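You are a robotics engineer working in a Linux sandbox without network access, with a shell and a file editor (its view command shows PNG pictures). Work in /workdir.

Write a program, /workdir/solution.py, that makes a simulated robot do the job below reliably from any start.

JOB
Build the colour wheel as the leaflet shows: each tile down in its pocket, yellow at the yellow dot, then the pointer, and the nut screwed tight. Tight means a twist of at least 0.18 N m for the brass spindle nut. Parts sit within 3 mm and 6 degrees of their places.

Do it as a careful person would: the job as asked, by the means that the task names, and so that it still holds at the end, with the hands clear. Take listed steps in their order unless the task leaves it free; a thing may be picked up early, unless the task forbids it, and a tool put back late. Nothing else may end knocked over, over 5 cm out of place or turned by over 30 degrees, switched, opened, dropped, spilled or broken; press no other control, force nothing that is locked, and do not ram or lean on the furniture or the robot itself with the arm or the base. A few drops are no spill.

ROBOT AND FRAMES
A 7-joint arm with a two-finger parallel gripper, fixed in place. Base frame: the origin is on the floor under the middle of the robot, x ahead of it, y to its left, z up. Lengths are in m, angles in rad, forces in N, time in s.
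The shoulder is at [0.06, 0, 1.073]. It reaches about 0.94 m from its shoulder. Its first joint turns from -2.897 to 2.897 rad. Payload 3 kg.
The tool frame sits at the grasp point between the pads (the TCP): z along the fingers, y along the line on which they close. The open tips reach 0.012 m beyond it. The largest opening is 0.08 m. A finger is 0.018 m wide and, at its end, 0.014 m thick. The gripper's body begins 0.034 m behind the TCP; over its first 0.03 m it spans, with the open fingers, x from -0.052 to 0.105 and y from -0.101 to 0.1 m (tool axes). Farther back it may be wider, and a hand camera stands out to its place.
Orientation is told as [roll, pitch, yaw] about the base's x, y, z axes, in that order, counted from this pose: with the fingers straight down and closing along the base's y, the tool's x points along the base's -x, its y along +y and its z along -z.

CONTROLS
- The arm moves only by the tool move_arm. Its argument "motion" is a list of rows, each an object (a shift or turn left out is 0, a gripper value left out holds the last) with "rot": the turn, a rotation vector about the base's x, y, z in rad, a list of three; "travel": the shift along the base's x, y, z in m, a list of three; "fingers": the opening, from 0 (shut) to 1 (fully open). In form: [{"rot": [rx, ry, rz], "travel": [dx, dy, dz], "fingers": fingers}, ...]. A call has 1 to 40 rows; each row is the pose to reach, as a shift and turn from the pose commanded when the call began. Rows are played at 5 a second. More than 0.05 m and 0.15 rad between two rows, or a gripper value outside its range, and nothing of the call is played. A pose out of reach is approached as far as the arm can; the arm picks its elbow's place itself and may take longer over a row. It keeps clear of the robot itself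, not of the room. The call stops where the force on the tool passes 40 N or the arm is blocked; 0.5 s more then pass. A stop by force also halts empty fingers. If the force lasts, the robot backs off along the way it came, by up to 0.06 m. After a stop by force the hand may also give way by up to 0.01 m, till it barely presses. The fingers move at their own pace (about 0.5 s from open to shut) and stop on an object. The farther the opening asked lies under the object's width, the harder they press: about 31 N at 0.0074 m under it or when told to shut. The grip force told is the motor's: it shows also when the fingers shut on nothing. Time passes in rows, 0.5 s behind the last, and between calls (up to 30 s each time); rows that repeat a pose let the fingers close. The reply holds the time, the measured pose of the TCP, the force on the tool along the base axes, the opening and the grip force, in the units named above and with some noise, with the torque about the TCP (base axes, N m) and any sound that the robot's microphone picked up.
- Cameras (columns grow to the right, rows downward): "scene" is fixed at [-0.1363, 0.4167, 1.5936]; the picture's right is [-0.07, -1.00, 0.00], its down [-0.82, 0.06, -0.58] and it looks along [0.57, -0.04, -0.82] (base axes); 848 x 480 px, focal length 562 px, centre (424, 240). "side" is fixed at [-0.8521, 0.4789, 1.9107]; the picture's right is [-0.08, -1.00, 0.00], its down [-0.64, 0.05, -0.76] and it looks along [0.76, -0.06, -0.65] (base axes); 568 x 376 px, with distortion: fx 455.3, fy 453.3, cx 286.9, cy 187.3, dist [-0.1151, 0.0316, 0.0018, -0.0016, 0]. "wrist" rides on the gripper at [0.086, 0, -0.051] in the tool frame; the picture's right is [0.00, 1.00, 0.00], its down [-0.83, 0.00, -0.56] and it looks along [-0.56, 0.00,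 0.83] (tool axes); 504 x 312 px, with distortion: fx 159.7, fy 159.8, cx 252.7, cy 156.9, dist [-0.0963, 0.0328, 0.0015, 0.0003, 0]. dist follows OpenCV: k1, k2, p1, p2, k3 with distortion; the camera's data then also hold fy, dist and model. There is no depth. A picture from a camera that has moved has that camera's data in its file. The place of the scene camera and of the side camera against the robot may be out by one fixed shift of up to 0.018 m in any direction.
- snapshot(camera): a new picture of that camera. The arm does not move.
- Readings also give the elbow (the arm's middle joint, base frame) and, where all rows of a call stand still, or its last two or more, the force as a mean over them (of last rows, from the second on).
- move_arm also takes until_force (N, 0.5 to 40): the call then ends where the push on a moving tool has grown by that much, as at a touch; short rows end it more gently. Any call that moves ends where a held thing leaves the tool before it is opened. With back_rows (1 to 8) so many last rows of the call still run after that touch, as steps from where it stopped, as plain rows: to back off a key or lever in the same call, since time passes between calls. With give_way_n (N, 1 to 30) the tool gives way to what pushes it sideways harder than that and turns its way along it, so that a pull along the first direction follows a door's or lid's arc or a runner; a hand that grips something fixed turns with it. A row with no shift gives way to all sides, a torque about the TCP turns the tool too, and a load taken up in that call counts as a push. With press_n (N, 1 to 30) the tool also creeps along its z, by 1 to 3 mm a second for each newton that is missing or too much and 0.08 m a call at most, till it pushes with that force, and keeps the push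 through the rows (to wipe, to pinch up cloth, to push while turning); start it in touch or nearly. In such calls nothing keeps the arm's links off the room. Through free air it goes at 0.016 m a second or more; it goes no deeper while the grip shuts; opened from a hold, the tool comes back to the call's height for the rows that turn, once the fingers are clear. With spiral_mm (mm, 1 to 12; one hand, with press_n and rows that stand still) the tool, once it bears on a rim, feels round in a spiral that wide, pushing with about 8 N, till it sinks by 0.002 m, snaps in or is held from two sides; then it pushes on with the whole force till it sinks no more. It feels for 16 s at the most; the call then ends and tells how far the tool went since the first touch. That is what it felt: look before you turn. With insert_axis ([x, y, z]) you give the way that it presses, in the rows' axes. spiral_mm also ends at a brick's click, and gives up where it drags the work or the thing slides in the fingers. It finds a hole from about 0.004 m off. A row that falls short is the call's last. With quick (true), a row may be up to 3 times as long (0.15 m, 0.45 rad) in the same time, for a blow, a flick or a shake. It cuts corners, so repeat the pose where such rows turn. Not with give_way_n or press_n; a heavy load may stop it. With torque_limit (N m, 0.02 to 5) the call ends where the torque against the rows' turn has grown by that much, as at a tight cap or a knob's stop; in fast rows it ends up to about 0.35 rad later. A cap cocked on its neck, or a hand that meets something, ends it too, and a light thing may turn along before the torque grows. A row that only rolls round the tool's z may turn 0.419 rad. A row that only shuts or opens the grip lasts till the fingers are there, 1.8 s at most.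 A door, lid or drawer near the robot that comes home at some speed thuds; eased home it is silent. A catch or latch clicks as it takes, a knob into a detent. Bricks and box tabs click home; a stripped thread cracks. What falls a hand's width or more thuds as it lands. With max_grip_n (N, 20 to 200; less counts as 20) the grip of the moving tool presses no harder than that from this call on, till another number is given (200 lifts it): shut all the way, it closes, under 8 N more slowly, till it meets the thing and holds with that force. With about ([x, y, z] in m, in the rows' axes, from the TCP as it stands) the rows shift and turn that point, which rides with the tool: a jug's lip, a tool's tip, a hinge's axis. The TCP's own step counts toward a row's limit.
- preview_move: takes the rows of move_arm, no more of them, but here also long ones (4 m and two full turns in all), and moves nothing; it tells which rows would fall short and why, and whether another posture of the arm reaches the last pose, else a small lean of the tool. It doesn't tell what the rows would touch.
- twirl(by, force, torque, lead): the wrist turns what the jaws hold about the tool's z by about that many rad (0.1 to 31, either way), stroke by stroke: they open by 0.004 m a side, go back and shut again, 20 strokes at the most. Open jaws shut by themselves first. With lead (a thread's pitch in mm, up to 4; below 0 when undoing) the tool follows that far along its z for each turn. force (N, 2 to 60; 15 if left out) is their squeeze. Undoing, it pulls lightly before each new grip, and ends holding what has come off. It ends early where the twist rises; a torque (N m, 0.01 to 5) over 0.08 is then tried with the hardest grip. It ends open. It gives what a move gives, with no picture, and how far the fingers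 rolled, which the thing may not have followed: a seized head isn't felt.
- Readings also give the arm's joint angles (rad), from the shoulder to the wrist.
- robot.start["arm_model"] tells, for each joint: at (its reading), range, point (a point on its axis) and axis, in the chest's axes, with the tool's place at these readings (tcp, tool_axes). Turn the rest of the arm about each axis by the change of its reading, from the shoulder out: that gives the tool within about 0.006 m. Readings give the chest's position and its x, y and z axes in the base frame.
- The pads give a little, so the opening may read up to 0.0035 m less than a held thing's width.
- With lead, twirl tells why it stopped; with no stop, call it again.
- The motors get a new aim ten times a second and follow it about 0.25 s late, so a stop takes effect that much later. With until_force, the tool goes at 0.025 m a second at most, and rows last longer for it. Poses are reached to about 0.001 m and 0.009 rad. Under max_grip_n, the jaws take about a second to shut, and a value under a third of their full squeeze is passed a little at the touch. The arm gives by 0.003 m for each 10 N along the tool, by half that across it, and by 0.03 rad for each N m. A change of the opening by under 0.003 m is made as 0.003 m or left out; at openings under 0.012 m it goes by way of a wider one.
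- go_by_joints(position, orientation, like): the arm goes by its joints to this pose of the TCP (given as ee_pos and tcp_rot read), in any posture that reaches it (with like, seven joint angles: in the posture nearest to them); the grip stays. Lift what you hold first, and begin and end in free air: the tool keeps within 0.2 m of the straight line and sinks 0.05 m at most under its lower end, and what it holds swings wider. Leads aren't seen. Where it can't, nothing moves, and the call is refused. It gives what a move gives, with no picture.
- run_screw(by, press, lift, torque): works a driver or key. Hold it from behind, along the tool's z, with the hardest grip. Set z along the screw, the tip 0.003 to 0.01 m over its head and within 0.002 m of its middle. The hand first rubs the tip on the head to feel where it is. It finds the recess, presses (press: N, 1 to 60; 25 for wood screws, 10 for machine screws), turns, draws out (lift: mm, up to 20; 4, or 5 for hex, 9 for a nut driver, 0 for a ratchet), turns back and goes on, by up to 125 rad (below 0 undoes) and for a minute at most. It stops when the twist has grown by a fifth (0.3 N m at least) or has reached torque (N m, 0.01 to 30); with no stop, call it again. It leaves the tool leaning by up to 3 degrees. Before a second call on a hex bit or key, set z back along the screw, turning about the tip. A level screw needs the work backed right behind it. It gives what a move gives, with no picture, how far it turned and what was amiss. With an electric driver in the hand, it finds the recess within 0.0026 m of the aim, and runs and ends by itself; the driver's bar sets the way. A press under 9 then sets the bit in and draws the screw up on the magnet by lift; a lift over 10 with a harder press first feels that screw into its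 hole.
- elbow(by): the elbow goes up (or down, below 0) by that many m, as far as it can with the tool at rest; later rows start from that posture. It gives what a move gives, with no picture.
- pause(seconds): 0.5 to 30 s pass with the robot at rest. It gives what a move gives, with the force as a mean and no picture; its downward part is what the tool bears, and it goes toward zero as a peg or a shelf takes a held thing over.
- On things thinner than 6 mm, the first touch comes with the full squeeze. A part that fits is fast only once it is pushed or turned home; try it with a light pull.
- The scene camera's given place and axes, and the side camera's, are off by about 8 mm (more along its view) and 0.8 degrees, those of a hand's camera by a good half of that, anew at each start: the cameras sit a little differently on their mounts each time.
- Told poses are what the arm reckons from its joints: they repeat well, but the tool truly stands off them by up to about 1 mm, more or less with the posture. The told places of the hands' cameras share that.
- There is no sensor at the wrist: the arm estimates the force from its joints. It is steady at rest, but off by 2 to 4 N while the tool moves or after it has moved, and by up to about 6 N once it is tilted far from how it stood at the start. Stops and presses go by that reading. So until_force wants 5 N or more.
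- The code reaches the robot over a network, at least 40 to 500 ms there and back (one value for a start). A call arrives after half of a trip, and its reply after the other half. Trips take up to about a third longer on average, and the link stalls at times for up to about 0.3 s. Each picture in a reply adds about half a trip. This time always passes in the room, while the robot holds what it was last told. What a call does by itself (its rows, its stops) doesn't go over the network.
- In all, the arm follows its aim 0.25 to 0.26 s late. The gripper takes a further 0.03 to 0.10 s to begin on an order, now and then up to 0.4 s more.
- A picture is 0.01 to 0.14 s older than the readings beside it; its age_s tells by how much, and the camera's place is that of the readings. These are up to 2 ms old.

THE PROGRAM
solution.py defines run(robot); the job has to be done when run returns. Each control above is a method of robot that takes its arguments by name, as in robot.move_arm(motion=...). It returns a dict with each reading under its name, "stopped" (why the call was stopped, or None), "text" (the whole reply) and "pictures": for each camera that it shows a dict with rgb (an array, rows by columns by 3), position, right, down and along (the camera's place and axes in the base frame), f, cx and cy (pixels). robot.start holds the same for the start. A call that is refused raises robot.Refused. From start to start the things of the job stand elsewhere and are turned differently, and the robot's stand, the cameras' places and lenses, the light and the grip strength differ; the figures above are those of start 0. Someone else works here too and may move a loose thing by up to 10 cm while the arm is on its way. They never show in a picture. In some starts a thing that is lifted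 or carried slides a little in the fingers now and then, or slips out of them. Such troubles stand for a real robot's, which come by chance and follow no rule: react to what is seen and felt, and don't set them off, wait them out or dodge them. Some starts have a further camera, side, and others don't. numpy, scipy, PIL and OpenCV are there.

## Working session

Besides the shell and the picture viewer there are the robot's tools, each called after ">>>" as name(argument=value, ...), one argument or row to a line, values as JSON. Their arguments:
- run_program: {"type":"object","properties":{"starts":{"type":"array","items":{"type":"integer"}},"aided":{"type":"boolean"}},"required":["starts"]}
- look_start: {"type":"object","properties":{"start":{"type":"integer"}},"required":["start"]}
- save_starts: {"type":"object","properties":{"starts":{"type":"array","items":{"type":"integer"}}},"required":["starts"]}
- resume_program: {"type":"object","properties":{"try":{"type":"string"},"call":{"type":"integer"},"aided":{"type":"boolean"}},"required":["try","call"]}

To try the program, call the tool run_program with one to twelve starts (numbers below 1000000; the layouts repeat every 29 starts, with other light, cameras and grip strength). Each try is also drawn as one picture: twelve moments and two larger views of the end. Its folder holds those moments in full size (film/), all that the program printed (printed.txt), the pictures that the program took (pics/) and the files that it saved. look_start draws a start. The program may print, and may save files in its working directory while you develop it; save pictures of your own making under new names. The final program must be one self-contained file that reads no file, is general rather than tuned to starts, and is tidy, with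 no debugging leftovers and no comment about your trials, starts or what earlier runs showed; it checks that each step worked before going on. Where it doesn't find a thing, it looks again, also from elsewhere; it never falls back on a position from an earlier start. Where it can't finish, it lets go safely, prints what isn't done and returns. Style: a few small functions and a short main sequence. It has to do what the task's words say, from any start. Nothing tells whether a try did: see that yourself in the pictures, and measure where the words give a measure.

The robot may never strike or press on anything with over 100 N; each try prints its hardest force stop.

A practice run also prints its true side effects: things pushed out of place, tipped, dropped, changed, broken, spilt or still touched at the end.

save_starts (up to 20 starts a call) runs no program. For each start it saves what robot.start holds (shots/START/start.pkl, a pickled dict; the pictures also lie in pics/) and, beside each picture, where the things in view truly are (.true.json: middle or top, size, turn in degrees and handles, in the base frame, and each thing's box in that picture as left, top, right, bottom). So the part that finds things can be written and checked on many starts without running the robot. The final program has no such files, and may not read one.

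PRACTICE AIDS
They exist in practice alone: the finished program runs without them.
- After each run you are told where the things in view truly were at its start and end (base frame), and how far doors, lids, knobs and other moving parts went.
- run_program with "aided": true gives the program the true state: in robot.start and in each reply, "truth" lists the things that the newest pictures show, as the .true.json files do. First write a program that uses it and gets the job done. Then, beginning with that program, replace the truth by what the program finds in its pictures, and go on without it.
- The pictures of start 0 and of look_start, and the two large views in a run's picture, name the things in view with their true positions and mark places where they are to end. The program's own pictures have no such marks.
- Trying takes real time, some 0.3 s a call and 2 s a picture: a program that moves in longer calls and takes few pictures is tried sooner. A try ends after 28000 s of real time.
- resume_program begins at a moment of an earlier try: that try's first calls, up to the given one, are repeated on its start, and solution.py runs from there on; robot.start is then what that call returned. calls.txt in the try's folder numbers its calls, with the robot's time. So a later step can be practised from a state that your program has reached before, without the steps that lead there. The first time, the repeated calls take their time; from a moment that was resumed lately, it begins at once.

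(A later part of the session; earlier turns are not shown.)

>>> run_program(
  starts=[54,55,56,57,58,59,60,61,62,63,64,68],
)

```text
start 54: the program ran to its end; ended at 967 s after 451 calls; force stops 0; side effects: none; picture: runs/026_start54/film.png
truly, at the start (base frame, m): yellow ring tile middle [0.288, 0.557, 0.754], turned -46.0 degrees; amber ring tile middle [0.437, 0.59, 0.754], turned -43.0 degrees; orange ring tile middle [0.202, 0.511, 0.754], turned -78.0 degrees; vermilion ring tile middle [0.378, 0.532, 0.754], turned -152.0 degrees; red ring tile middle [0.346, 0.775, 0.754], turned 113.0 degrees; magenta ring tile middle [0.332, 0.476, 0.754], turned -60.0 degrees; violet ring tile middle [0.299, 0.719, 0.754], turned -30.0 degrees; indigo ring tile middle [0.282, 0.392, 0.754], turned -161.0 degrees; blue ring tile middle [0.427, 0.726, 0.754], turned 98.0 degrees; teal ring tile middle [0.221, 0.599, 0.754], turned -139.0 degrees; green ring tile middle [0.095, 0.609, 0.754], turned -39.0 degrees; lime ring tile middle [0.382, 0.637, 0.754], turned -109.0 degrees; yellow kite tile middle [0.626, 0.234, 0.754], turned -21.0 degrees; orange triangle tile middle [0.82, 0.137, 0.754], turned 124.0 degrees; red kite tile middle [0.688, 0.294, 0.754], turned -36.0 degrees; violet triangle tile middle [0.638, 0.048, 0.754], turned -52.0 degrees
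truly, at the end (base frame, m): yellow ring tile middle [0.574, 0.432, 0.776], turned -45.0 degrees; amber ring tile middle [0.598, 0.391, 0.776], turned -75.0 degrees; orange ring tile middle [0.598, 0.342, 0.776], turned -105.0 degrees; vermilion ring tile middle [0.574, 0.302, 0.776], turned -135.0 degrees; red ring tile middle [0.533, 0.278, 0.776], turned -165.0 degrees; magenta ring tile middle [0.486, 0.278, 0.776], turned 165.0 degrees; violet ring tile middle [0.444, 0.301, 0.776], turned 136.0 degrees; indigo ring tile middle [0.421, 0.343, 0.776], turned 105.0 degrees; blue ring tile middle [0.421, 0.39, 0.776], turned 75.0 degrees; teal ring tile middle [0.444, 0.431, 0.776], turned 46.0 degrees; green ring tile middle [0.485, 0.455, 0.776], turned 15.0 degrees; lime ring tile middle [0.533, 0.455, 0.776], turned -15.0 degrees; yellow kite tile middle [0.535, 0.392, 0.776], turned -45.0 degrees; orange triangle tile middle [0.56, 0.353, 0.776], turned -105.0 degrees; red kite tile middle [0.519, 0.331, 0.776], turned -165.0 degrees; violet triangle tile middle [0.472, 0.329, 0.776], turned 135.0 degrees
the teal ring tile has shifted in the fingers; trying again
The colour wheel is built and the nut is tight.

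start 55: the program ran to its end; ended at 959 s after 435 calls; force stops 0; side effects: none; picture: runs/026_start55/film.png
truly, at the start (base frame, m): yellow ring tile middle [0.543, 0.277, 0.754], turned 12.0 degrees; amber ring tile middle [0.709, 0.187, 0.754], turned 90.0 degrees; orange ring tile middle [0.455, 0.302, 0.754], turned -134.0 degrees; vermilion ring tile middle [0.639, 0.167, 0.754], turned -96.0 degrees; red ring tile middle [0.889, 0.309, 0.754], turned -125.0 degrees; magenta ring tile middle [0.562, 0.191, 0.754], turned -82.0 degrees; violet ring tile middle [0.641, 0.416, 0.754], turned -118.0 degrees; indigo ring tile middle [0.484, 0.2, 0.754], turned -68.0 degrees; blue ring tile middle [0.759, 0.343, 0.754], turned -59.0 degrees; teal ring tile middle [0.574, 0.345, 0.754], turned -95.0 degrees; green ring tile middle [0.495, 0.409, 0.754], turned 126.0 degrees; lime ring tile middle [0.631, 0.305, 0.754], turned 91.0 degrees; yellow kite tile middle [0.594, -0.207, 0.754], turned -94.0 degrees; orange triangle tile middle [0.637, -0.357, 0.754], turned 101.0 degrees; red kite tile middle [0.686, -0.227, 0.754], turned -84.0 degrees; violet triangle tile middle [0.485, -0.295, 0.754], turned -103.0 degrees
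truly, at the end (base frame, m): yellow ring tile middle [0.712, 0.0, 0.776], turned -90.0 degrees; amber ring tile middle [0.699, -0.046, 0.776], turned -120.0 degrees; orange ring tile middle [0.665, -0.08, 0.776], turned -150.0 degrees; vermilion ring tile middle [0.619, -0.092, 0.776], turned 180.0 degrees; red ring tile middle [0.573, -0.079, 0.776], turned 150.0 degrees; magenta ring tile middle [0.54, -0.046, 0.776], turned 119.0 degrees; violet ring tile middle [0.528, 0.0, 0.776], turned 90.0 degrees; indigo ring tile middle [0.54, 0.046, 0.776], turned 60.0 degrees; blue ring tile middle [0.574, 0.08, 0.776], turned 30.0 degrees; teal ring tile middle [0.62, 0.092, 0.776], turned 0.0 degrees; green ring tile middle [0.667, 0.079, 0.776], turned -31.0 degrees; lime ring tile middle [0.7, 0.046, 0.776], turned -60.0 degrees; yellow kite tile middle [0.656, 0.0, 0.776], turned -90.0 degrees; orange triangle tile middle [0.646, -0.046, 0.776], turned -150.0 degrees; red kite tile middle [0.602, -0.031, 0.776], turned 150.0 degrees; violet triangle tile middle [0.567, 0.0, 0.776], turned 90.0 degrees
the magenta ring tile does not seem to sit right; trying again
The colour wheel is built and the nut is tight.

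start 56: the program ran to its end; ended at 1008 s after 450 calls; force stops 0; side effects: none; picture: runs/026_start56/film.png
truly, at the start (base frame, m): yellow ring tile middle [0.221, 0.539, 0.754], turned 126.0 degrees; amber ring tile middle [0.365, 0.578, 0.754], turned -36.0 degrees; orange ring tile middle [0.149, 0.459, 0.754], turned -12.0 degrees; vermilion ring tile middle [0.319, 0.524, 0.754], turned -38.0 degrees; red ring tile middle [0.248, 0.666, 0.754], turned -48.0 degrees; magenta ring tile middle [0.282, 0.464, 0.754], turned -69.0 degrees; violet ring tile middle [0.23, 0.808, 0.754], turned -120.0 degrees; indigo ring tile middle [0.213, 0.405, 0.754], turned -154.0 degrees; blue ring tile middle [0.298, 0.744, 0.754], turned 117.0 degrees; teal ring tile middle [0.13, 0.683, 0.754], turned 1.0 degrees; green ring tile middle [0.063, 0.586, 0.754], turned -169.0 degrees; lime ring tile middle [0.269, 0.584, 0.754], turned -44.0 degrees; yellow kite tile middle [0.558, 0.236, 0.754], turned -35.0 degrees; orange triangle tile middle [0.667, 0.141, 0.754], turned -54.0 degrees; red kite tile middle [0.627, 0.287, 0.754], turned -41.0 degrees; violet triangle tile middle [0.6, 0.03, 0.754], turned 147.0 degrees
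truly, at the end (base frame, m): yellow ring tile middle [0.503, 0.432, 0.776], turned -45.0 degrees; amber ring tile middle [0.526, 0.391, 0.776], turned -76.0 degrees; orange ring tile middle [0.526, 0.343, 0.776], turned -105.0 degrees; vermilion ring tile middle [0.502, 0.301, 0.776], turned -135.0 degrees; red ring tile middle [0.461, 0.278, 0.776], turned -165.0 degrees; magenta ring tile middle [0.413, 0.278, 0.776], turned 164.0 degrees; violet ring tile middle [0.373, 0.302, 0.776], turned 135.0 degrees; indigo ring tile middle [0.349, 0.343, 0.776], turned 105.0 degrees; blue ring tile middle [0.349, 0.391, 0.776], turned 75.0 degrees; teal ring tile middle [0.373, 0.432, 0.776], turned 45.0 degrees; green ring tile middle [0.414, 0.456, 0.776], turned 15.0 degrees; lime ring tile middle [0.461, 0.456, 0.776], turned -15.0 degrees; yellow kite tile middle [0.463, 0.392, 0.776], turned -45.0 degrees; orange triangle tile middle [0.489, 0.353, 0.776], turned -105.0 degrees; red kite tile middle [0.447, 0.332, 0.776], turned -165.0 degrees; violet triangle tile middle [0.401, 0.329, 0.776], turned 135.0 degrees
the red ring tile does not seem to sit right; trying again
The colour wheel is built and the nut is tight.

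start 57: the program ran to its end; ended at 1045 s after 516 calls; force stops 4, the hardest at 40 N; side effects: none; picture: runs/026_start57/film.png
truly, at the start (base frame, m): yellow ring tile middle [0.291, 0.508, 0.754], turned -34.0 degrees; amber ring tile middle [0.493, 0.524, 0.754], turned -58.0 degrees; orange ring tile middle [0.268, 0.445, 0.754], turned -41.0 degrees; vermilion ring tile middle [0.444, 0.475, 0.754], turned -50.0 degrees; red ring tile middle [0.382, 0.731, 0.754], turned 8.0 degrees; magenta ring tile middle [0.374, 0.403, 0.754], turned -51.0 degrees; violet ring tile middle [0.298, 0.678, 0.754], turned 118.0 degrees; indigo ring tile middle [0.322, 0.368, 0.754], turned -56.0 degrees; blue ring tile middle [0.481, 0.699, 0.754], turned 128.0 degrees; teal ring tile middle [0.241, 0.614, 0.754], turned -29.0 degrees; green ring tile middle [0.189, 0.489, 0.754], turned 179.0 degrees; lime ring tile middle [0.443, 0.612, 0.754], turned 164.0 degrees; yellow kite tile middle [0.67, 0.183, 0.754], turned -63.0 degrees; orange triangle tile middle [0.781, 0.082, 0.754], turned -33.0 degrees; red kite tile middle [0.724, 0.256, 0.754], turned 138.0 degrees; violet triangle tile middle [0.665, -0.024, 0.754], turned 173.0 degrees
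truly, at the end (base frame, m): yellow ring tile middle [0.61, 0.398, 0.776], turned -44.0 degrees; amber ring tile middle [0.633, 0.356, 0.776], turned -75.0 degrees; orange ring tile middle [0.633, 0.309, 0.776], turned -105.0 degrees; vermilion ring tile middle [0.609, 0.267, 0.776], turned -135.0 degrees; red ring tile middle [0.568, 0.244, 0.776], turned -165.0 degrees; magenta ring tile middle [0.52, 0.244, 0.776], turned 165.0 degrees; violet ring tile middle [0.478, 0.267, 0.776], turned 135.0 degrees; indigo ring tile middle [0.455, 0.308, 0.776], turned 104.0 degrees; blue ring tile middle [0.456, 0.357, 0.776], turned 76.0 degrees; teal ring tile middle [0.479, 0.398, 0.776], turned 45.0 degrees; green ring tile middle [0.52, 0.422, 0.776], turned 15.0 degrees; lime ring tile middle [0.569, 0.421, 0.776], turned -15.0 degrees; yellow kite tile middle [0.57, 0.358, 0.776], turned -45.0 degrees; orange triangle tile middle [0.596, 0.319, 0.776], turned -105.0 degrees; red kite tile middle [0.554, 0.297, 0.776], turned -165.0 degrees; violet triangle tile middle [0.508, 0.295, 0.776], turned 135.0 degrees
the indigo ring tile does not seem to sit right; trying again
the arm did not get there (stopped in row 2: the force on the tool passed its limit at 40 N (the readings are from after the stop); the commanded pose is now the measured one); trying again
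the hand met something on its way down to the pointer; trying again
the hand met something on its way down to the pointer; trying again
the hand met something on its way down to the pointer; trying again
the arm did not get there (stopped in row 4: the force on the tool passed its limit at 40 N (the readings are from after the stop); the commanded pose is now the measured one); trying again
the arm did not get there (stopped in row 4: the force on the tool passed its limit at 40 N (the readings are from after the stop); the commanded pose is now the measured one); trying again
the arm did not get there (stopped in row 4: the force on the tool passed its limit at 40 N (the readings are from after the stop); the commanded pose is now the measured one); trying again
the hand met something on its way down to the pointer; trying again
Stopping: the pointer could not be put in its place
Not done: pointer, nut

start 58: the program ran to its end; ended at 1117 s after 528 calls; force stops 3, the hardest at 40 N; side effects: none; picture: runs/026_start58/film.png
truly, at the start (base frame, m): yellow ring tile middle [0.25, 0.498, 0.754], turned -63.0 degrees; amber ring tile middle [0.416, 0.53, 0.754], turned -36.0 degrees; orange ring tile middle [0.188, 0.42, 0.754], turned -37.0 degrees; vermilion ring tile middle [0.367, 0.467, 0.754], turned -53.0 degrees; red ring tile middle [0.269, 0.688, 0.754], turned -167.0 degrees; magenta ring tile middle [0.304, 0.437, 0.754], turned -50.0 degrees; violet ring tile middle [0.236, 0.6, 0.754], turned -39.0 degrees; indigo ring tile middle [0.247, 0.369, 0.754], turned 44.0 degrees; blue ring tile middle [0.499, 0.744, 0.754], turned -132.0 degrees; teal ring tile middle [0.189, 0.547, 0.754], turned -40.0 degrees; green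 ring tile middle [0.13, 0.492, 0.754], turned -160.0 degrees; lime ring tile middle [0.327, 0.58, 0.754], turned -98.0 degrees; yellow kite tile middle [0.59, 0.17, 0.754], turned 140.0 degrees; orange triangle tile middle [0.699, 0.131, 0.754], turned -71.0 degrees; red kite tile middle [0.651, 0.259, 0.754], turned -57.0 degrees; violet triangle tile middle [0.598, -0.025, 0.754], turned -33.0 degrees
truly, at the end (base frame, m): yellow ring tile middle [0.536, 0.395, 0.776], turned -45.0 degrees; amber ring tile middle [0.56, 0.354, 0.776], turned -76.0 degrees; orange ring tile middle [0.56, 0.307, 0.776], turned -105.0 degrees; vermilion ring tile middle [0.536, 0.265, 0.776], turned -136.0 degrees; red ring tile middle [0.495, 0.241, 0.776], turned -165.0 degrees; magenta ring tile middle [0.447, 0.241, 0.776], turned 166.0 degrees; violet ring tile middle [0.407, 0.264, 0.776], turned 135.0 degrees; indigo ring tile middle [0.382, 0.305, 0.776], turned 104.0 degrees; blue ring tile middle [0.382, 0.353, 0.776], turned 75.0 degrees; teal ring tile middle [0.405, 0.395, 0.776], turned 45.0 degrees; green ring tile middle [0.447, 0.419, 0.776], turned 15.0 degrees; lime ring tile middle [0.494, 0.419, 0.776], turned -15.0 degrees; yellow kite tile middle [0.496, 0.355, 0.776], turned -45.0 degrees; orange triangle tile middle [0.522, 0.316, 0.776], turned -105.0 degrees; red kite tile middle [0.481, 0.295, 0.776], turned -165.0 degrees; violet triangle tile middle [0.434, 0.292, 0.776], turned 135.0 degrees
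the arm did not get there (stopped in row 4: the held thing left the tool; the commanded pose is now the measured one); trying again
the arm did not get there (stopped in row 7: the force on the tool passed its limit at 40 N (the readings are from after the stop); the commanded pose is now the measured one); trying again
the arm did not get there (stopped in row 2: the force on the tool passed its limit at 40 N (the readings are from after the stop); the commanded pose is now the measured one); trying again
the arm did not get there (stopped in row 2: the force on the tool passed its limit at 40 N (the readings are from after the stop); the commanded pose is now the measured one); trying again
the hand met something on its way down to the blue ring tile; trying again
the arm did not get there (stopped in row 5: the held thing left the tool; the commanded pose is now the measured one); trying again
the teal ring tile has shifted in the fingers; trying again
the arm did not get there (stopped in row 3: the held thing left the tool; the commanded pose is now the measured one); trying again
The colour wheel is built and the nut is tight.

start 59: the program ran to its end; ended at 1149 s after 477 calls; force stops 0; side effects: none; picture: runs/026_start59/film.png
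truly, at the start (base frame, m): yellow ring tile middle [0.312, 0.558, 0.754], turned -60.0 degrees; amber ring tile middle [0.468, 0.615, 0.754], turned -50.0 degrees; orange ring tile middle [0.261, 0.505, 0.754], turned -11.0 degrees; vermilion ring tile middle [0.422, 0.561, 0.754], turned -3.0 degrees; red ring tile middle [0.326, 0.777, 0.754], turned -5.0 degrees; magenta ring tile middle [0.365, 0.515, 0.754], turned -142.0 degrees; violet ring tile middle [0.305, 0.656, 0.754], turned -49.0 degrees; indigo ring tile middle [0.321, 0.444, 0.754], turned -23.0 degrees; blue ring tile middle [0.488, 0.735, 0.754], turned -103.0 degrees; teal ring tile middle [0.238, 0.718, 0.754], turned 103.0 degrees; green ring tile middle [0.17, 0.598, 0.754], turned -158.0 degrees; lime ring tile middle [0.368, 0.614, 0.754], turned -45.0 degrees; yellow kite tile middle [0.636, 0.248, 0.754], turned -47.0 degrees; orange triangle tile middle [0.814, 0.174, 0.754], turned -75.0 degrees; red kite tile middle [0.71, 0.297, 0.754], turned -18.0 degrees; violet triangle tile middle [0.65, 0.086, 0.754], turned -50.0 degrees
truly, at the end (base frame, m): yellow ring tile middle [0.61, 0.469, 0.776], turned -45.0 degrees; amber ring tile middle [0.634, 0.427, 0.776], turned -76.0 degrees; orange ring tile middle [0.633, 0.378, 0.776], turned -105.0 degrees; vermilion ring tile middle [0.609, 0.338, 0.776], turned -135.0 degrees; red ring tile middle [0.568, 0.314, 0.776], turned -165.0 degrees; magenta ring tile middle [0.52, 0.314, 0.776], turned 166.0 degrees; violet ring tile middle [0.479, 0.338, 0.776], turned 136.0 degrees; indigo ring tile middle [0.455, 0.379, 0.776], turned 105.0 degrees; blue ring tile middle [0.456, 0.427, 0.776], turned 75.0 degrees; teal ring tile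 middle [0.479, 0.468, 0.776], turned 45.0 degrees; green ring tile middle [0.52, 0.492, 0.776], turned 14.0 degrees; lime ring tile middle [0.568, 0.492, 0.776], turned -15.0 degrees; yellow kite tile middle [0.57, 0.428, 0.776], turned -44.0 degrees; orange triangle tile middle [0.596, 0.389, 0.776], turned -105.0 degrees; red kite tile middle [0.553, 0.368, 0.776], turned -165.0 degrees; violet triangle tile middle [0.507, 0.365, 0.776], turned 135.0 degrees
the fingers shut to 0.0 mm, which is not the teal ring tile; trying again
The colour wheel is built and the nut is tight.

start 60: the program ran to its end; ended at 947 s after 450 calls; force stops 0; side effects: none; picture: runs/026_start60/film.png
truly, at the start (base frame, m): yellow ring tile middle [0.374, 0.303, 0.754], turned -78.0 degrees; amber ring tile middle [0.565, 0.307, 0.754], turned -55.0 degrees; orange ring tile middle [0.297, 0.253, 0.754], turned -45.0 degrees; vermilion ring tile middle [0.493, 0.283, 0.754], turned -51.0 degrees; red ring tile middle [0.607, 0.537, 0.754], turned 116.0 degrees; magenta ring tile middle [0.441, 0.23, 0.754], turned -47.0 degrees; violet ring tile middle [0.389, 0.452, 0.754], turned 97.0 degrees; indigo ring tile middle [0.392, 0.173, 0.754], turned 29.0 degrees; blue ring tile middle [0.509, 0.46, 0.754], turned -170.0 degrees; teal ring tile middle [0.311, 0.392, 0.754], turned 113.0 degrees; green ring tile middle [0.208, 0.369, 0.754], turned -6.0 degrees; lime ring tile middle [0.456, 0.36, 0.754], turned -43.0 degrees; yellow kite tile middle [0.726, -0.027, 0.754], turned -26.0 degrees; orange triangle tile middle [0.864, -0.106, 0.754], turned -42.0 degrees; red kite tile middle [0.814, 0.018, 0.754], turned -40.0 degrees; violet triangle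 tile middle [0.765, -0.221, 0.754], turned 137.0 degrees
truly, at the end (base frame, m): yellow ring tile middle [0.68, 0.184, 0.776], turned -46.0 degrees; amber ring tile middle [0.703, 0.143, 0.776], turned -75.0 degrees; orange ring tile middle [0.703, 0.095, 0.776], turned -105.0 degrees; vermilion ring tile middle [0.68, 0.054, 0.776], turned -135.0 degrees; red ring tile middle [0.639, 0.03, 0.776], turned -165.0 degrees; magenta ring tile middle [0.591, 0.03, 0.776], turned 164.0 degrees; violet ring tile middle [0.55, 0.054, 0.776], turned 135.0 degrees; indigo ring tile middle [0.526, 0.095, 0.776], turned 105.0 degrees; blue ring tile middle [0.526, 0.142, 0.776], turned 75.0 degrees; teal ring tile middle [0.55, 0.183, 0.776], turned 45.0 degrees; green ring tile middle [0.591, 0.208, 0.776], turned 15.0 degrees; lime ring tile middle [0.639, 0.208, 0.776], turned -15.0 degrees; yellow kite tile middle [0.64, 0.144, 0.776], turned -46.0 degrees; orange triangle tile middle [0.666, 0.106, 0.776], turned -105.0 degrees; red kite tile middle [0.624, 0.084, 0.776], turned -165.0 degrees; violet triangle tile middle [0.578, 0.081, 0.776], turned 135.0 degrees
the arm did not get there (stopped in row 4: the held thing left the tool; the commanded pose is now the measured one); trying again
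the blue ring tile has shifted in the fingers; trying again
The colour wheel is built and the nut is tight.

start 61: the program ran to its end; ended at 997 s after 449 calls; force stops 0; side effects: none; picture: runs/026_start61/film.png
truly, at the start (base frame, m): yellow ring tile middle [0.284, 0.454, 0.754], turned -55.0 degrees; amber ring tile middle [0.45, 0.499, 0.754], turned -45.0 degrees; orange ring tile middle [0.22, 0.419, 0.754], turned -53.0 degrees; vermilion ring tile middle [0.363, 0.483, 0.754], turned 37.0 degrees; red ring tile middle [0.442, 0.735, 0.754], turned 4.0 degrees; magenta ring tile middle [0.338, 0.373, 0.754], turned -64.0 degrees; violet ring tile middle [0.31, 0.657, 0.754], turned 104.0 degrees; indigo ring tile middle [0.286, 0.317, 0.754], turned 18.0 degrees; blue ring tile middle [0.487, 0.666, 0.754], turned 42.0 degrees; teal ring tile middle [0.213, 0.519, 0.754], turned -51.0 degrees; green ring tile middle [0.133, 0.49, 0.754], turned -157.0 degrees; lime ring tile middle [0.301, 0.549, 0.754], turned 123.0 degrees; yellow kite tile middle [0.631, 0.14, 0.754], turned -62.0 degrees; orange triangle tile middle [0.783, 0.079, 0.754], turned 29.0 degrees; red kite tile middle [0.714, 0.184, 0.754], turned -38.0 degrees; violet triangle tile middle [0.604, -0.001, 0.754], turned 86.0 degrees
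truly, at the end (base frame, m): yellow ring tile middle [0.574, 0.358, 0.776], turned -45.0 degrees; amber ring tile middle [0.597, 0.316, 0.776], turned -75.0 degrees; orange ring tile middle [0.597, 0.269, 0.776], turned -105.0 degrees; vermilion ring tile middle [0.573, 0.227, 0.776], turned -135.0 degrees; red ring tile middle [0.532, 0.203, 0.776], turned -165.0 degrees; magenta ring tile middle [0.484, 0.204, 0.776], turned 165.0 degrees; violet ring tile middle [0.443, 0.227, 0.776], turned 135.0 degrees; indigo ring tile middle [0.42, 0.269, 0.776], turned 105.0 degrees; blue ring tile middle [0.42, 0.317, 0.776], turned 75.0 degrees; teal ring tile middle [0.444, 0.358, 0.776], turned 45.0 degrees; green ring tile middle [0.485, 0.381, 0.776], turned 15.0 degrees; lime ring tile middle [0.532, 0.382, 0.776], turned -15.0 degrees; yellow kite tile middle [0.534, 0.317, 0.776], turned -45.0 degrees; orange triangle tile middle [0.559, 0.279, 0.776], turned -105.0 degrees; red kite tile middle [0.517, 0.258, 0.776], turned -165.0 degrees; violet triangle tile middle [0.471, 0.255, 0.776], turned 135.0 degrees
The colour wheel is built and the nut is tight.

start 62: the program ran to its end; ended at 1780 s after 735 calls; force stops 0; side effects: none; picture: runs/026_start62/film.png
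truly, at the start (base frame, m): yellow ring tile middle [0.562, 0.239, 0.754], turned -76.0 degrees; amber ring tile middle [0.716, 0.163, 0.754], turned -71.0 degrees; orange ring tile middle [0.494, 0.233, 0.754], turned 4.0 degrees; vermilion ring tile middle [0.652, 0.119, 0.754], turned -96.0 degrees; red ring tile middle [0.89, 0.306, 0.754], turned -151.0 degrees; magenta ring tile middle [0.573, 0.155, 0.754], turned 91.0 degrees; violet ring tile middle [0.716, 0.348, 0.754], turned 71.0 degrees; indigo ring tile middle [0.498, 0.146, 0.754], turned -89.0 degrees; blue ring tile middle [0.755, 0.266, 0.754], turned -126.0 degrees; teal ring tile middle [0.603, 0.33, 0.754], turned 144.0 degrees; green ring tile middle [0.477, 0.317, 0.754], turned 87.0 degrees; lime ring tile middle [0.688, 0.266, 0.754], turned -93.0 degrees; yellow kite tile middle [0.571, -0.23, 0.754], turned -80.0 degrees; orange triangle tile middle [0.631, -0.401, 0.754], turned 73.0 degrees; red kite tile middle [0.692, -0.238, 0.754], turned -69.0 degrees; violet triangle tile middle [0.521, -0.437, 0.754], turned 177.0 degrees
truly, at the end (base frame, m): yellow ring tile middle [0.711, -0.051, 0.776], turned -91.0 degrees; amber ring tile middle [0.699, -0.097, 0.776], turned -120.0 degrees; orange ring tile middle [0.665, -0.131, 0.776], turned -150.0 degrees; vermilion ring tile middle [0.624, -0.13, 0.777], turned -177.0 degrees; red ring tile middle [0.573, -0.131, 0.776], turned 149.0 degrees; magenta ring tile middle [0.539, -0.096, 0.776], turned 121.0 degrees; violet ring tile middle [0.528, -0.05, 0.776], turned 90.0 degrees; indigo ring tile middle [0.54, -0.004, 0.776], turned 60.0 degrees; blue ring tile middle [0.574, 0.03, 0.776], turned 30.0 degrees; teal ring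 tile middle [0.62, 0.041, 0.776], turned 0.0 degrees; green ring tile middle [0.666, 0.028, 0.776], turned -30.0 degrees; lime ring tile middle [0.7, -0.004, 0.776], turned -60.0 degrees; yellow kite tile middle [0.655, -0.05, 0.776], turned -91.0 degrees; orange triangle tile middle [0.646, -0.096, 0.776], turned -150.0 degrees; red kite tile middle [0.602, -0.082, 0.776], turned 150.0 degrees; violet triangle tile middle [0.566, -0.05, 0.776], turned 90.0 degrees
the vermilion ring tile does not seem to sit right; trying again
the vermilion ring tile was not found; trying again
the vermilion ring tile was not found; trying again
Stopping: the vermilion ring tile could not be put in its place
Not done: vermilion ring tile, pointer, nut

start 63: the program ran to its end; ended at 997 s after 455 calls; force stops 0; side effects: none; picture: runs/026_start63/film.png
truly, at the start (base frame, m): yellow ring tile middle [0.546, 0.119, 0.754], turned -115.0 degrees; amber ring tile middle [0.616, 0.015, 0.754], turned -88.0 degrees; orange ring tile middle [0.44, 0.114, 0.754], turned 45.0 degrees; vermilion ring tile middle [0.549, 0.036, 0.754], turned -95.0 degrees; red ring tile middle [0.79, 0.135, 0.754], turned 57.0 degrees; magenta ring tile middle [0.468, 0.028, 0.754], turned -156.0 degrees; violet ring tile middle [0.657, 0.322, 0.754], turned 95.0 degrees; indigo ring tile middle [0.383, 0.044, 0.754], turned -4.0 degrees; blue ring tile middle [0.638, 0.126, 0.754], turned -110.0 degrees; teal ring tile middle [0.433, 0.218, 0.754], turned 69.0 degrees; green ring tile middle [0.491, 0.313, 0.754], turned 179.0 degrees; lime ring tile middle [0.641, 0.217, 0.754], turned 158.0 degrees; yellow kite tile middle [0.496, -0.326, 0.754], turned 10.0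 degrees; orange triangle tile middle [0.59, -0.48, 0.754], turned -109.0 degrees; red kite tile middle [0.583, -0.338, 0.754], turned -82.0 degrees; violet triangle tile middle [0.39, -0.439, 0.754], turned 82.0 degrees
truly, at the end (base frame, m): yellow ring tile middle [0.604, -0.148, 0.776], turned -90.0 degrees; amber ring tile middle [0.592, -0.194, 0.776], turned -120.0 degrees; orange ring tile middle [0.558, -0.228, 0.776], turned -150.0 degrees; vermilion ring tile middle [0.512, -0.241, 0.776], turned -180.0 degrees; red ring tile middle [0.466, -0.229, 0.776], turned 150.0 degrees; magenta ring tile middle [0.432, -0.195, 0.776], turned 120.0 degrees; violet ring tile middle [0.42, -0.149, 0.776], turned 91.0 degrees; indigo ring tile middle [0.432, -0.104, 0.776], turned 60.0 degrees; blue ring tile middle [0.466, -0.07, 0.776], turned 30.0 degrees; teal ring tile middle [0.512, -0.057, 0.776], turned 0.0 degrees; green ring tile middle [0.558, -0.07, 0.776], turned -30.0 degrees; lime ring tile middle [0.591, -0.102, 0.776], turned -60.0 degrees; yellow kite tile middle [0.548, -0.149, 0.776], turned -89.0 degrees; orange triangle tile middle [0.539, -0.194, 0.776], turned -150.0 degrees; red kite tile middle [0.494, -0.18, 0.776], turned 150.0 degrees; violet triangle tile middle [0.459, -0.149, 0.776], turned 90.0 degrees
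the yellow ring tile does not seem to sit right; trying again
The colour wheel is built and the nut is tight.

start 64: the program ran to its end; ended at 948 s after 443 calls; force stops 0; side effects: none; picture: runs/026_start64/film.png
truly, at the start (base frame, m): yellow ring tile middle [0.307, 0.501, 0.754], turned 43.0 degrees; amber ring tile middle [0.489, 0.518, 0.754], turned 119.0 degrees; orange ring tile middle [0.269, 0.443, 0.754], turned -36.0 degrees; vermilion ring tile middle [0.442, 0.473, 0.754], turned -46.0 degrees; red ring tile middle [0.346, 0.75, 0.754], turned 34.0 degrees; magenta ring tile middle [0.358, 0.45, 0.754], turned -43.0 degrees; violet ring tile middle [0.271, 0.65, 0.754], turned -157.0 degrees; indigo ring tile middle [0.335, 0.376, 0.754], turned -40.0 degrees; blue ring tile middle [0.481, 0.74, 0.754], turned -166.0 degrees; teal ring tile middle [0.204, 0.592, 0.754], turned -112.0 degrees; green ring tile middle [0.176, 0.506, 0.754], turned 112.0 degrees; lime ring tile middle [0.397, 0.599, 0.754], turned -21.0 degrees; yellow kite tile middle [0.665, 0.179, 0.754], turned -50.0 degrees; orange triangle tile middle [0.778, 0.106, 0.754], turned -59.0 degrees; red kite tile middle [0.758, 0.232, 0.754], turned -31.0 degrees; violet triangle tile middle [0.691, -0.027, 0.754], turned -169.0 degrees
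truly, at the end (base frame, m): yellow ring tile middle [0.609, 0.397, 0.776], turned -45.0 degrees; amber ring tile middle [0.632, 0.355, 0.776], turned -75.0 degrees; orange ring tile middle [0.632, 0.307, 0.776], turned -105.0 degrees; vermilion ring tile middle [0.608, 0.266, 0.776], turned -135.0 degrees; red ring tile middle [0.567, 0.242, 0.776], turned -165.0 degrees; magenta ring tile middle [0.518, 0.242, 0.776], turned 165.0 degrees; violet ring tile middle [0.478, 0.267, 0.776], turned 135.0 degrees; indigo ring tile middle [0.455, 0.309, 0.776], turned 105.0 degrees; blue ring tile middle [0.454, 0.356, 0.776], turned 75.0 degrees; teal ring tile middle [0.479, 0.397, 0.776], turned 45.0 degrees; green ring tile middle [0.52, 0.421, 0.776], turned 15.0 degrees; lime ring tile middle [0.568, 0.42, 0.776], turned -15.0 degrees; yellow kite tile middle [0.569, 0.357, 0.776], turned -45.0 degrees; orange triangle tile middle [0.594, 0.318, 0.776], turned -105.0 degrees; red kite tile middle [0.552, 0.297, 0.776], turned -165.0 degrees; violet triangle tile middle [0.506, 0.294, 0.776], turned 135.0 degrees
The colour wheel is built and the nut is tight.

start 68: the program ran to its end; ended at 929 s after 450 calls; force stops 0; side effects: none; picture: runs/026_start68/film.png
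truly, at the start (base frame, m): yellow ring tile middle [0.225, 0.541, 0.754], turned -133.0 degrees; amber ring tile middle [0.402, 0.538, 0.754], turned -41.0 degrees; orange ring tile middle [0.183, 0.421, 0.754], turned 110.0 degrees; vermilion ring tile middle [0.362, 0.49, 0.754], turned -61.0 degrees; red ring tile middle [0.454, 0.782, 0.754], turned -148.0 degrees; magenta ring tile middle [0.286, 0.468, 0.754], turned -63.0 degrees; violet ring tile middle [0.307, 0.697, 0.754], turned 109.0 degrees; indigo ring tile middle [0.261, 0.367, 0.754], turned -92.0 degrees; blue ring tile middle [0.42, 0.671, 0.754], turned -25.0 degrees; teal ring tile middle [0.203, 0.631, 0.754], turned 64.0 degrees; green ring tile middle [0.133, 0.499, 0.754], turned -103.0 degrees; lime ring tile middle [0.298, 0.578, 0.754], turned 62.0 degrees; yellow kite tile middle [0.594, 0.169, 0.754], turned -64.0 degrees; orange triangle tile middle [0.707, 0.115, 0.754], turned -43.0 degrees; red kite tile middle [0.653, 0.249, 0.754], turned -57.0 degrees; violet triangle tile middle [0.582, 0.022, 0.754], turned 14.0 degrees
truly, at the end (base frame, m): yellow ring tile middle [0.535, 0.391, 0.776], turned -45.0 degrees; amber ring tile middle [0.56, 0.35, 0.776], turned -75.0 degrees; orange ring tile middle [0.56, 0.302, 0.776], turned -105.0 degrees; vermilion ring tile middle [0.536, 0.26, 0.776], turned -135.0 degrees; red ring tile middle [0.496, 0.236, 0.776], turned -165.0 degrees; magenta ring tile middle [0.448, 0.235, 0.776], turned 166.0 degrees; violet ring tile middle [0.406, 0.259, 0.776], turned 136.0 degrees; indigo ring tile middle [0.382, 0.3, 0.776], turned 106.0 degrees; blue ring tile middle [0.382, 0.348, 0.776], turned 76.0 degrees; teal ring tile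 middle [0.405, 0.39, 0.776], turned 45.0 degrees; green ring tile middle [0.447, 0.414, 0.776], turned 16.0 degrees; lime ring tile middle [0.494, 0.414, 0.776], turned -16.0 degrees; yellow kite tile middle [0.496, 0.35, 0.776], turned -44.0 degrees; orange triangle tile middle [0.523, 0.312, 0.776], turned -105.0 degrees; red kite tile middle [0.481, 0.29, 0.776], turned -164.0 degrees; violet triangle tile middle [0.434, 0.287, 0.776], turned 136.0 degrees
the arm did not get there (stopped in row 5: the held thing left the tool; the commanded pose is now the measured one); trying again
The colour wheel is built and the nut is tight.
```

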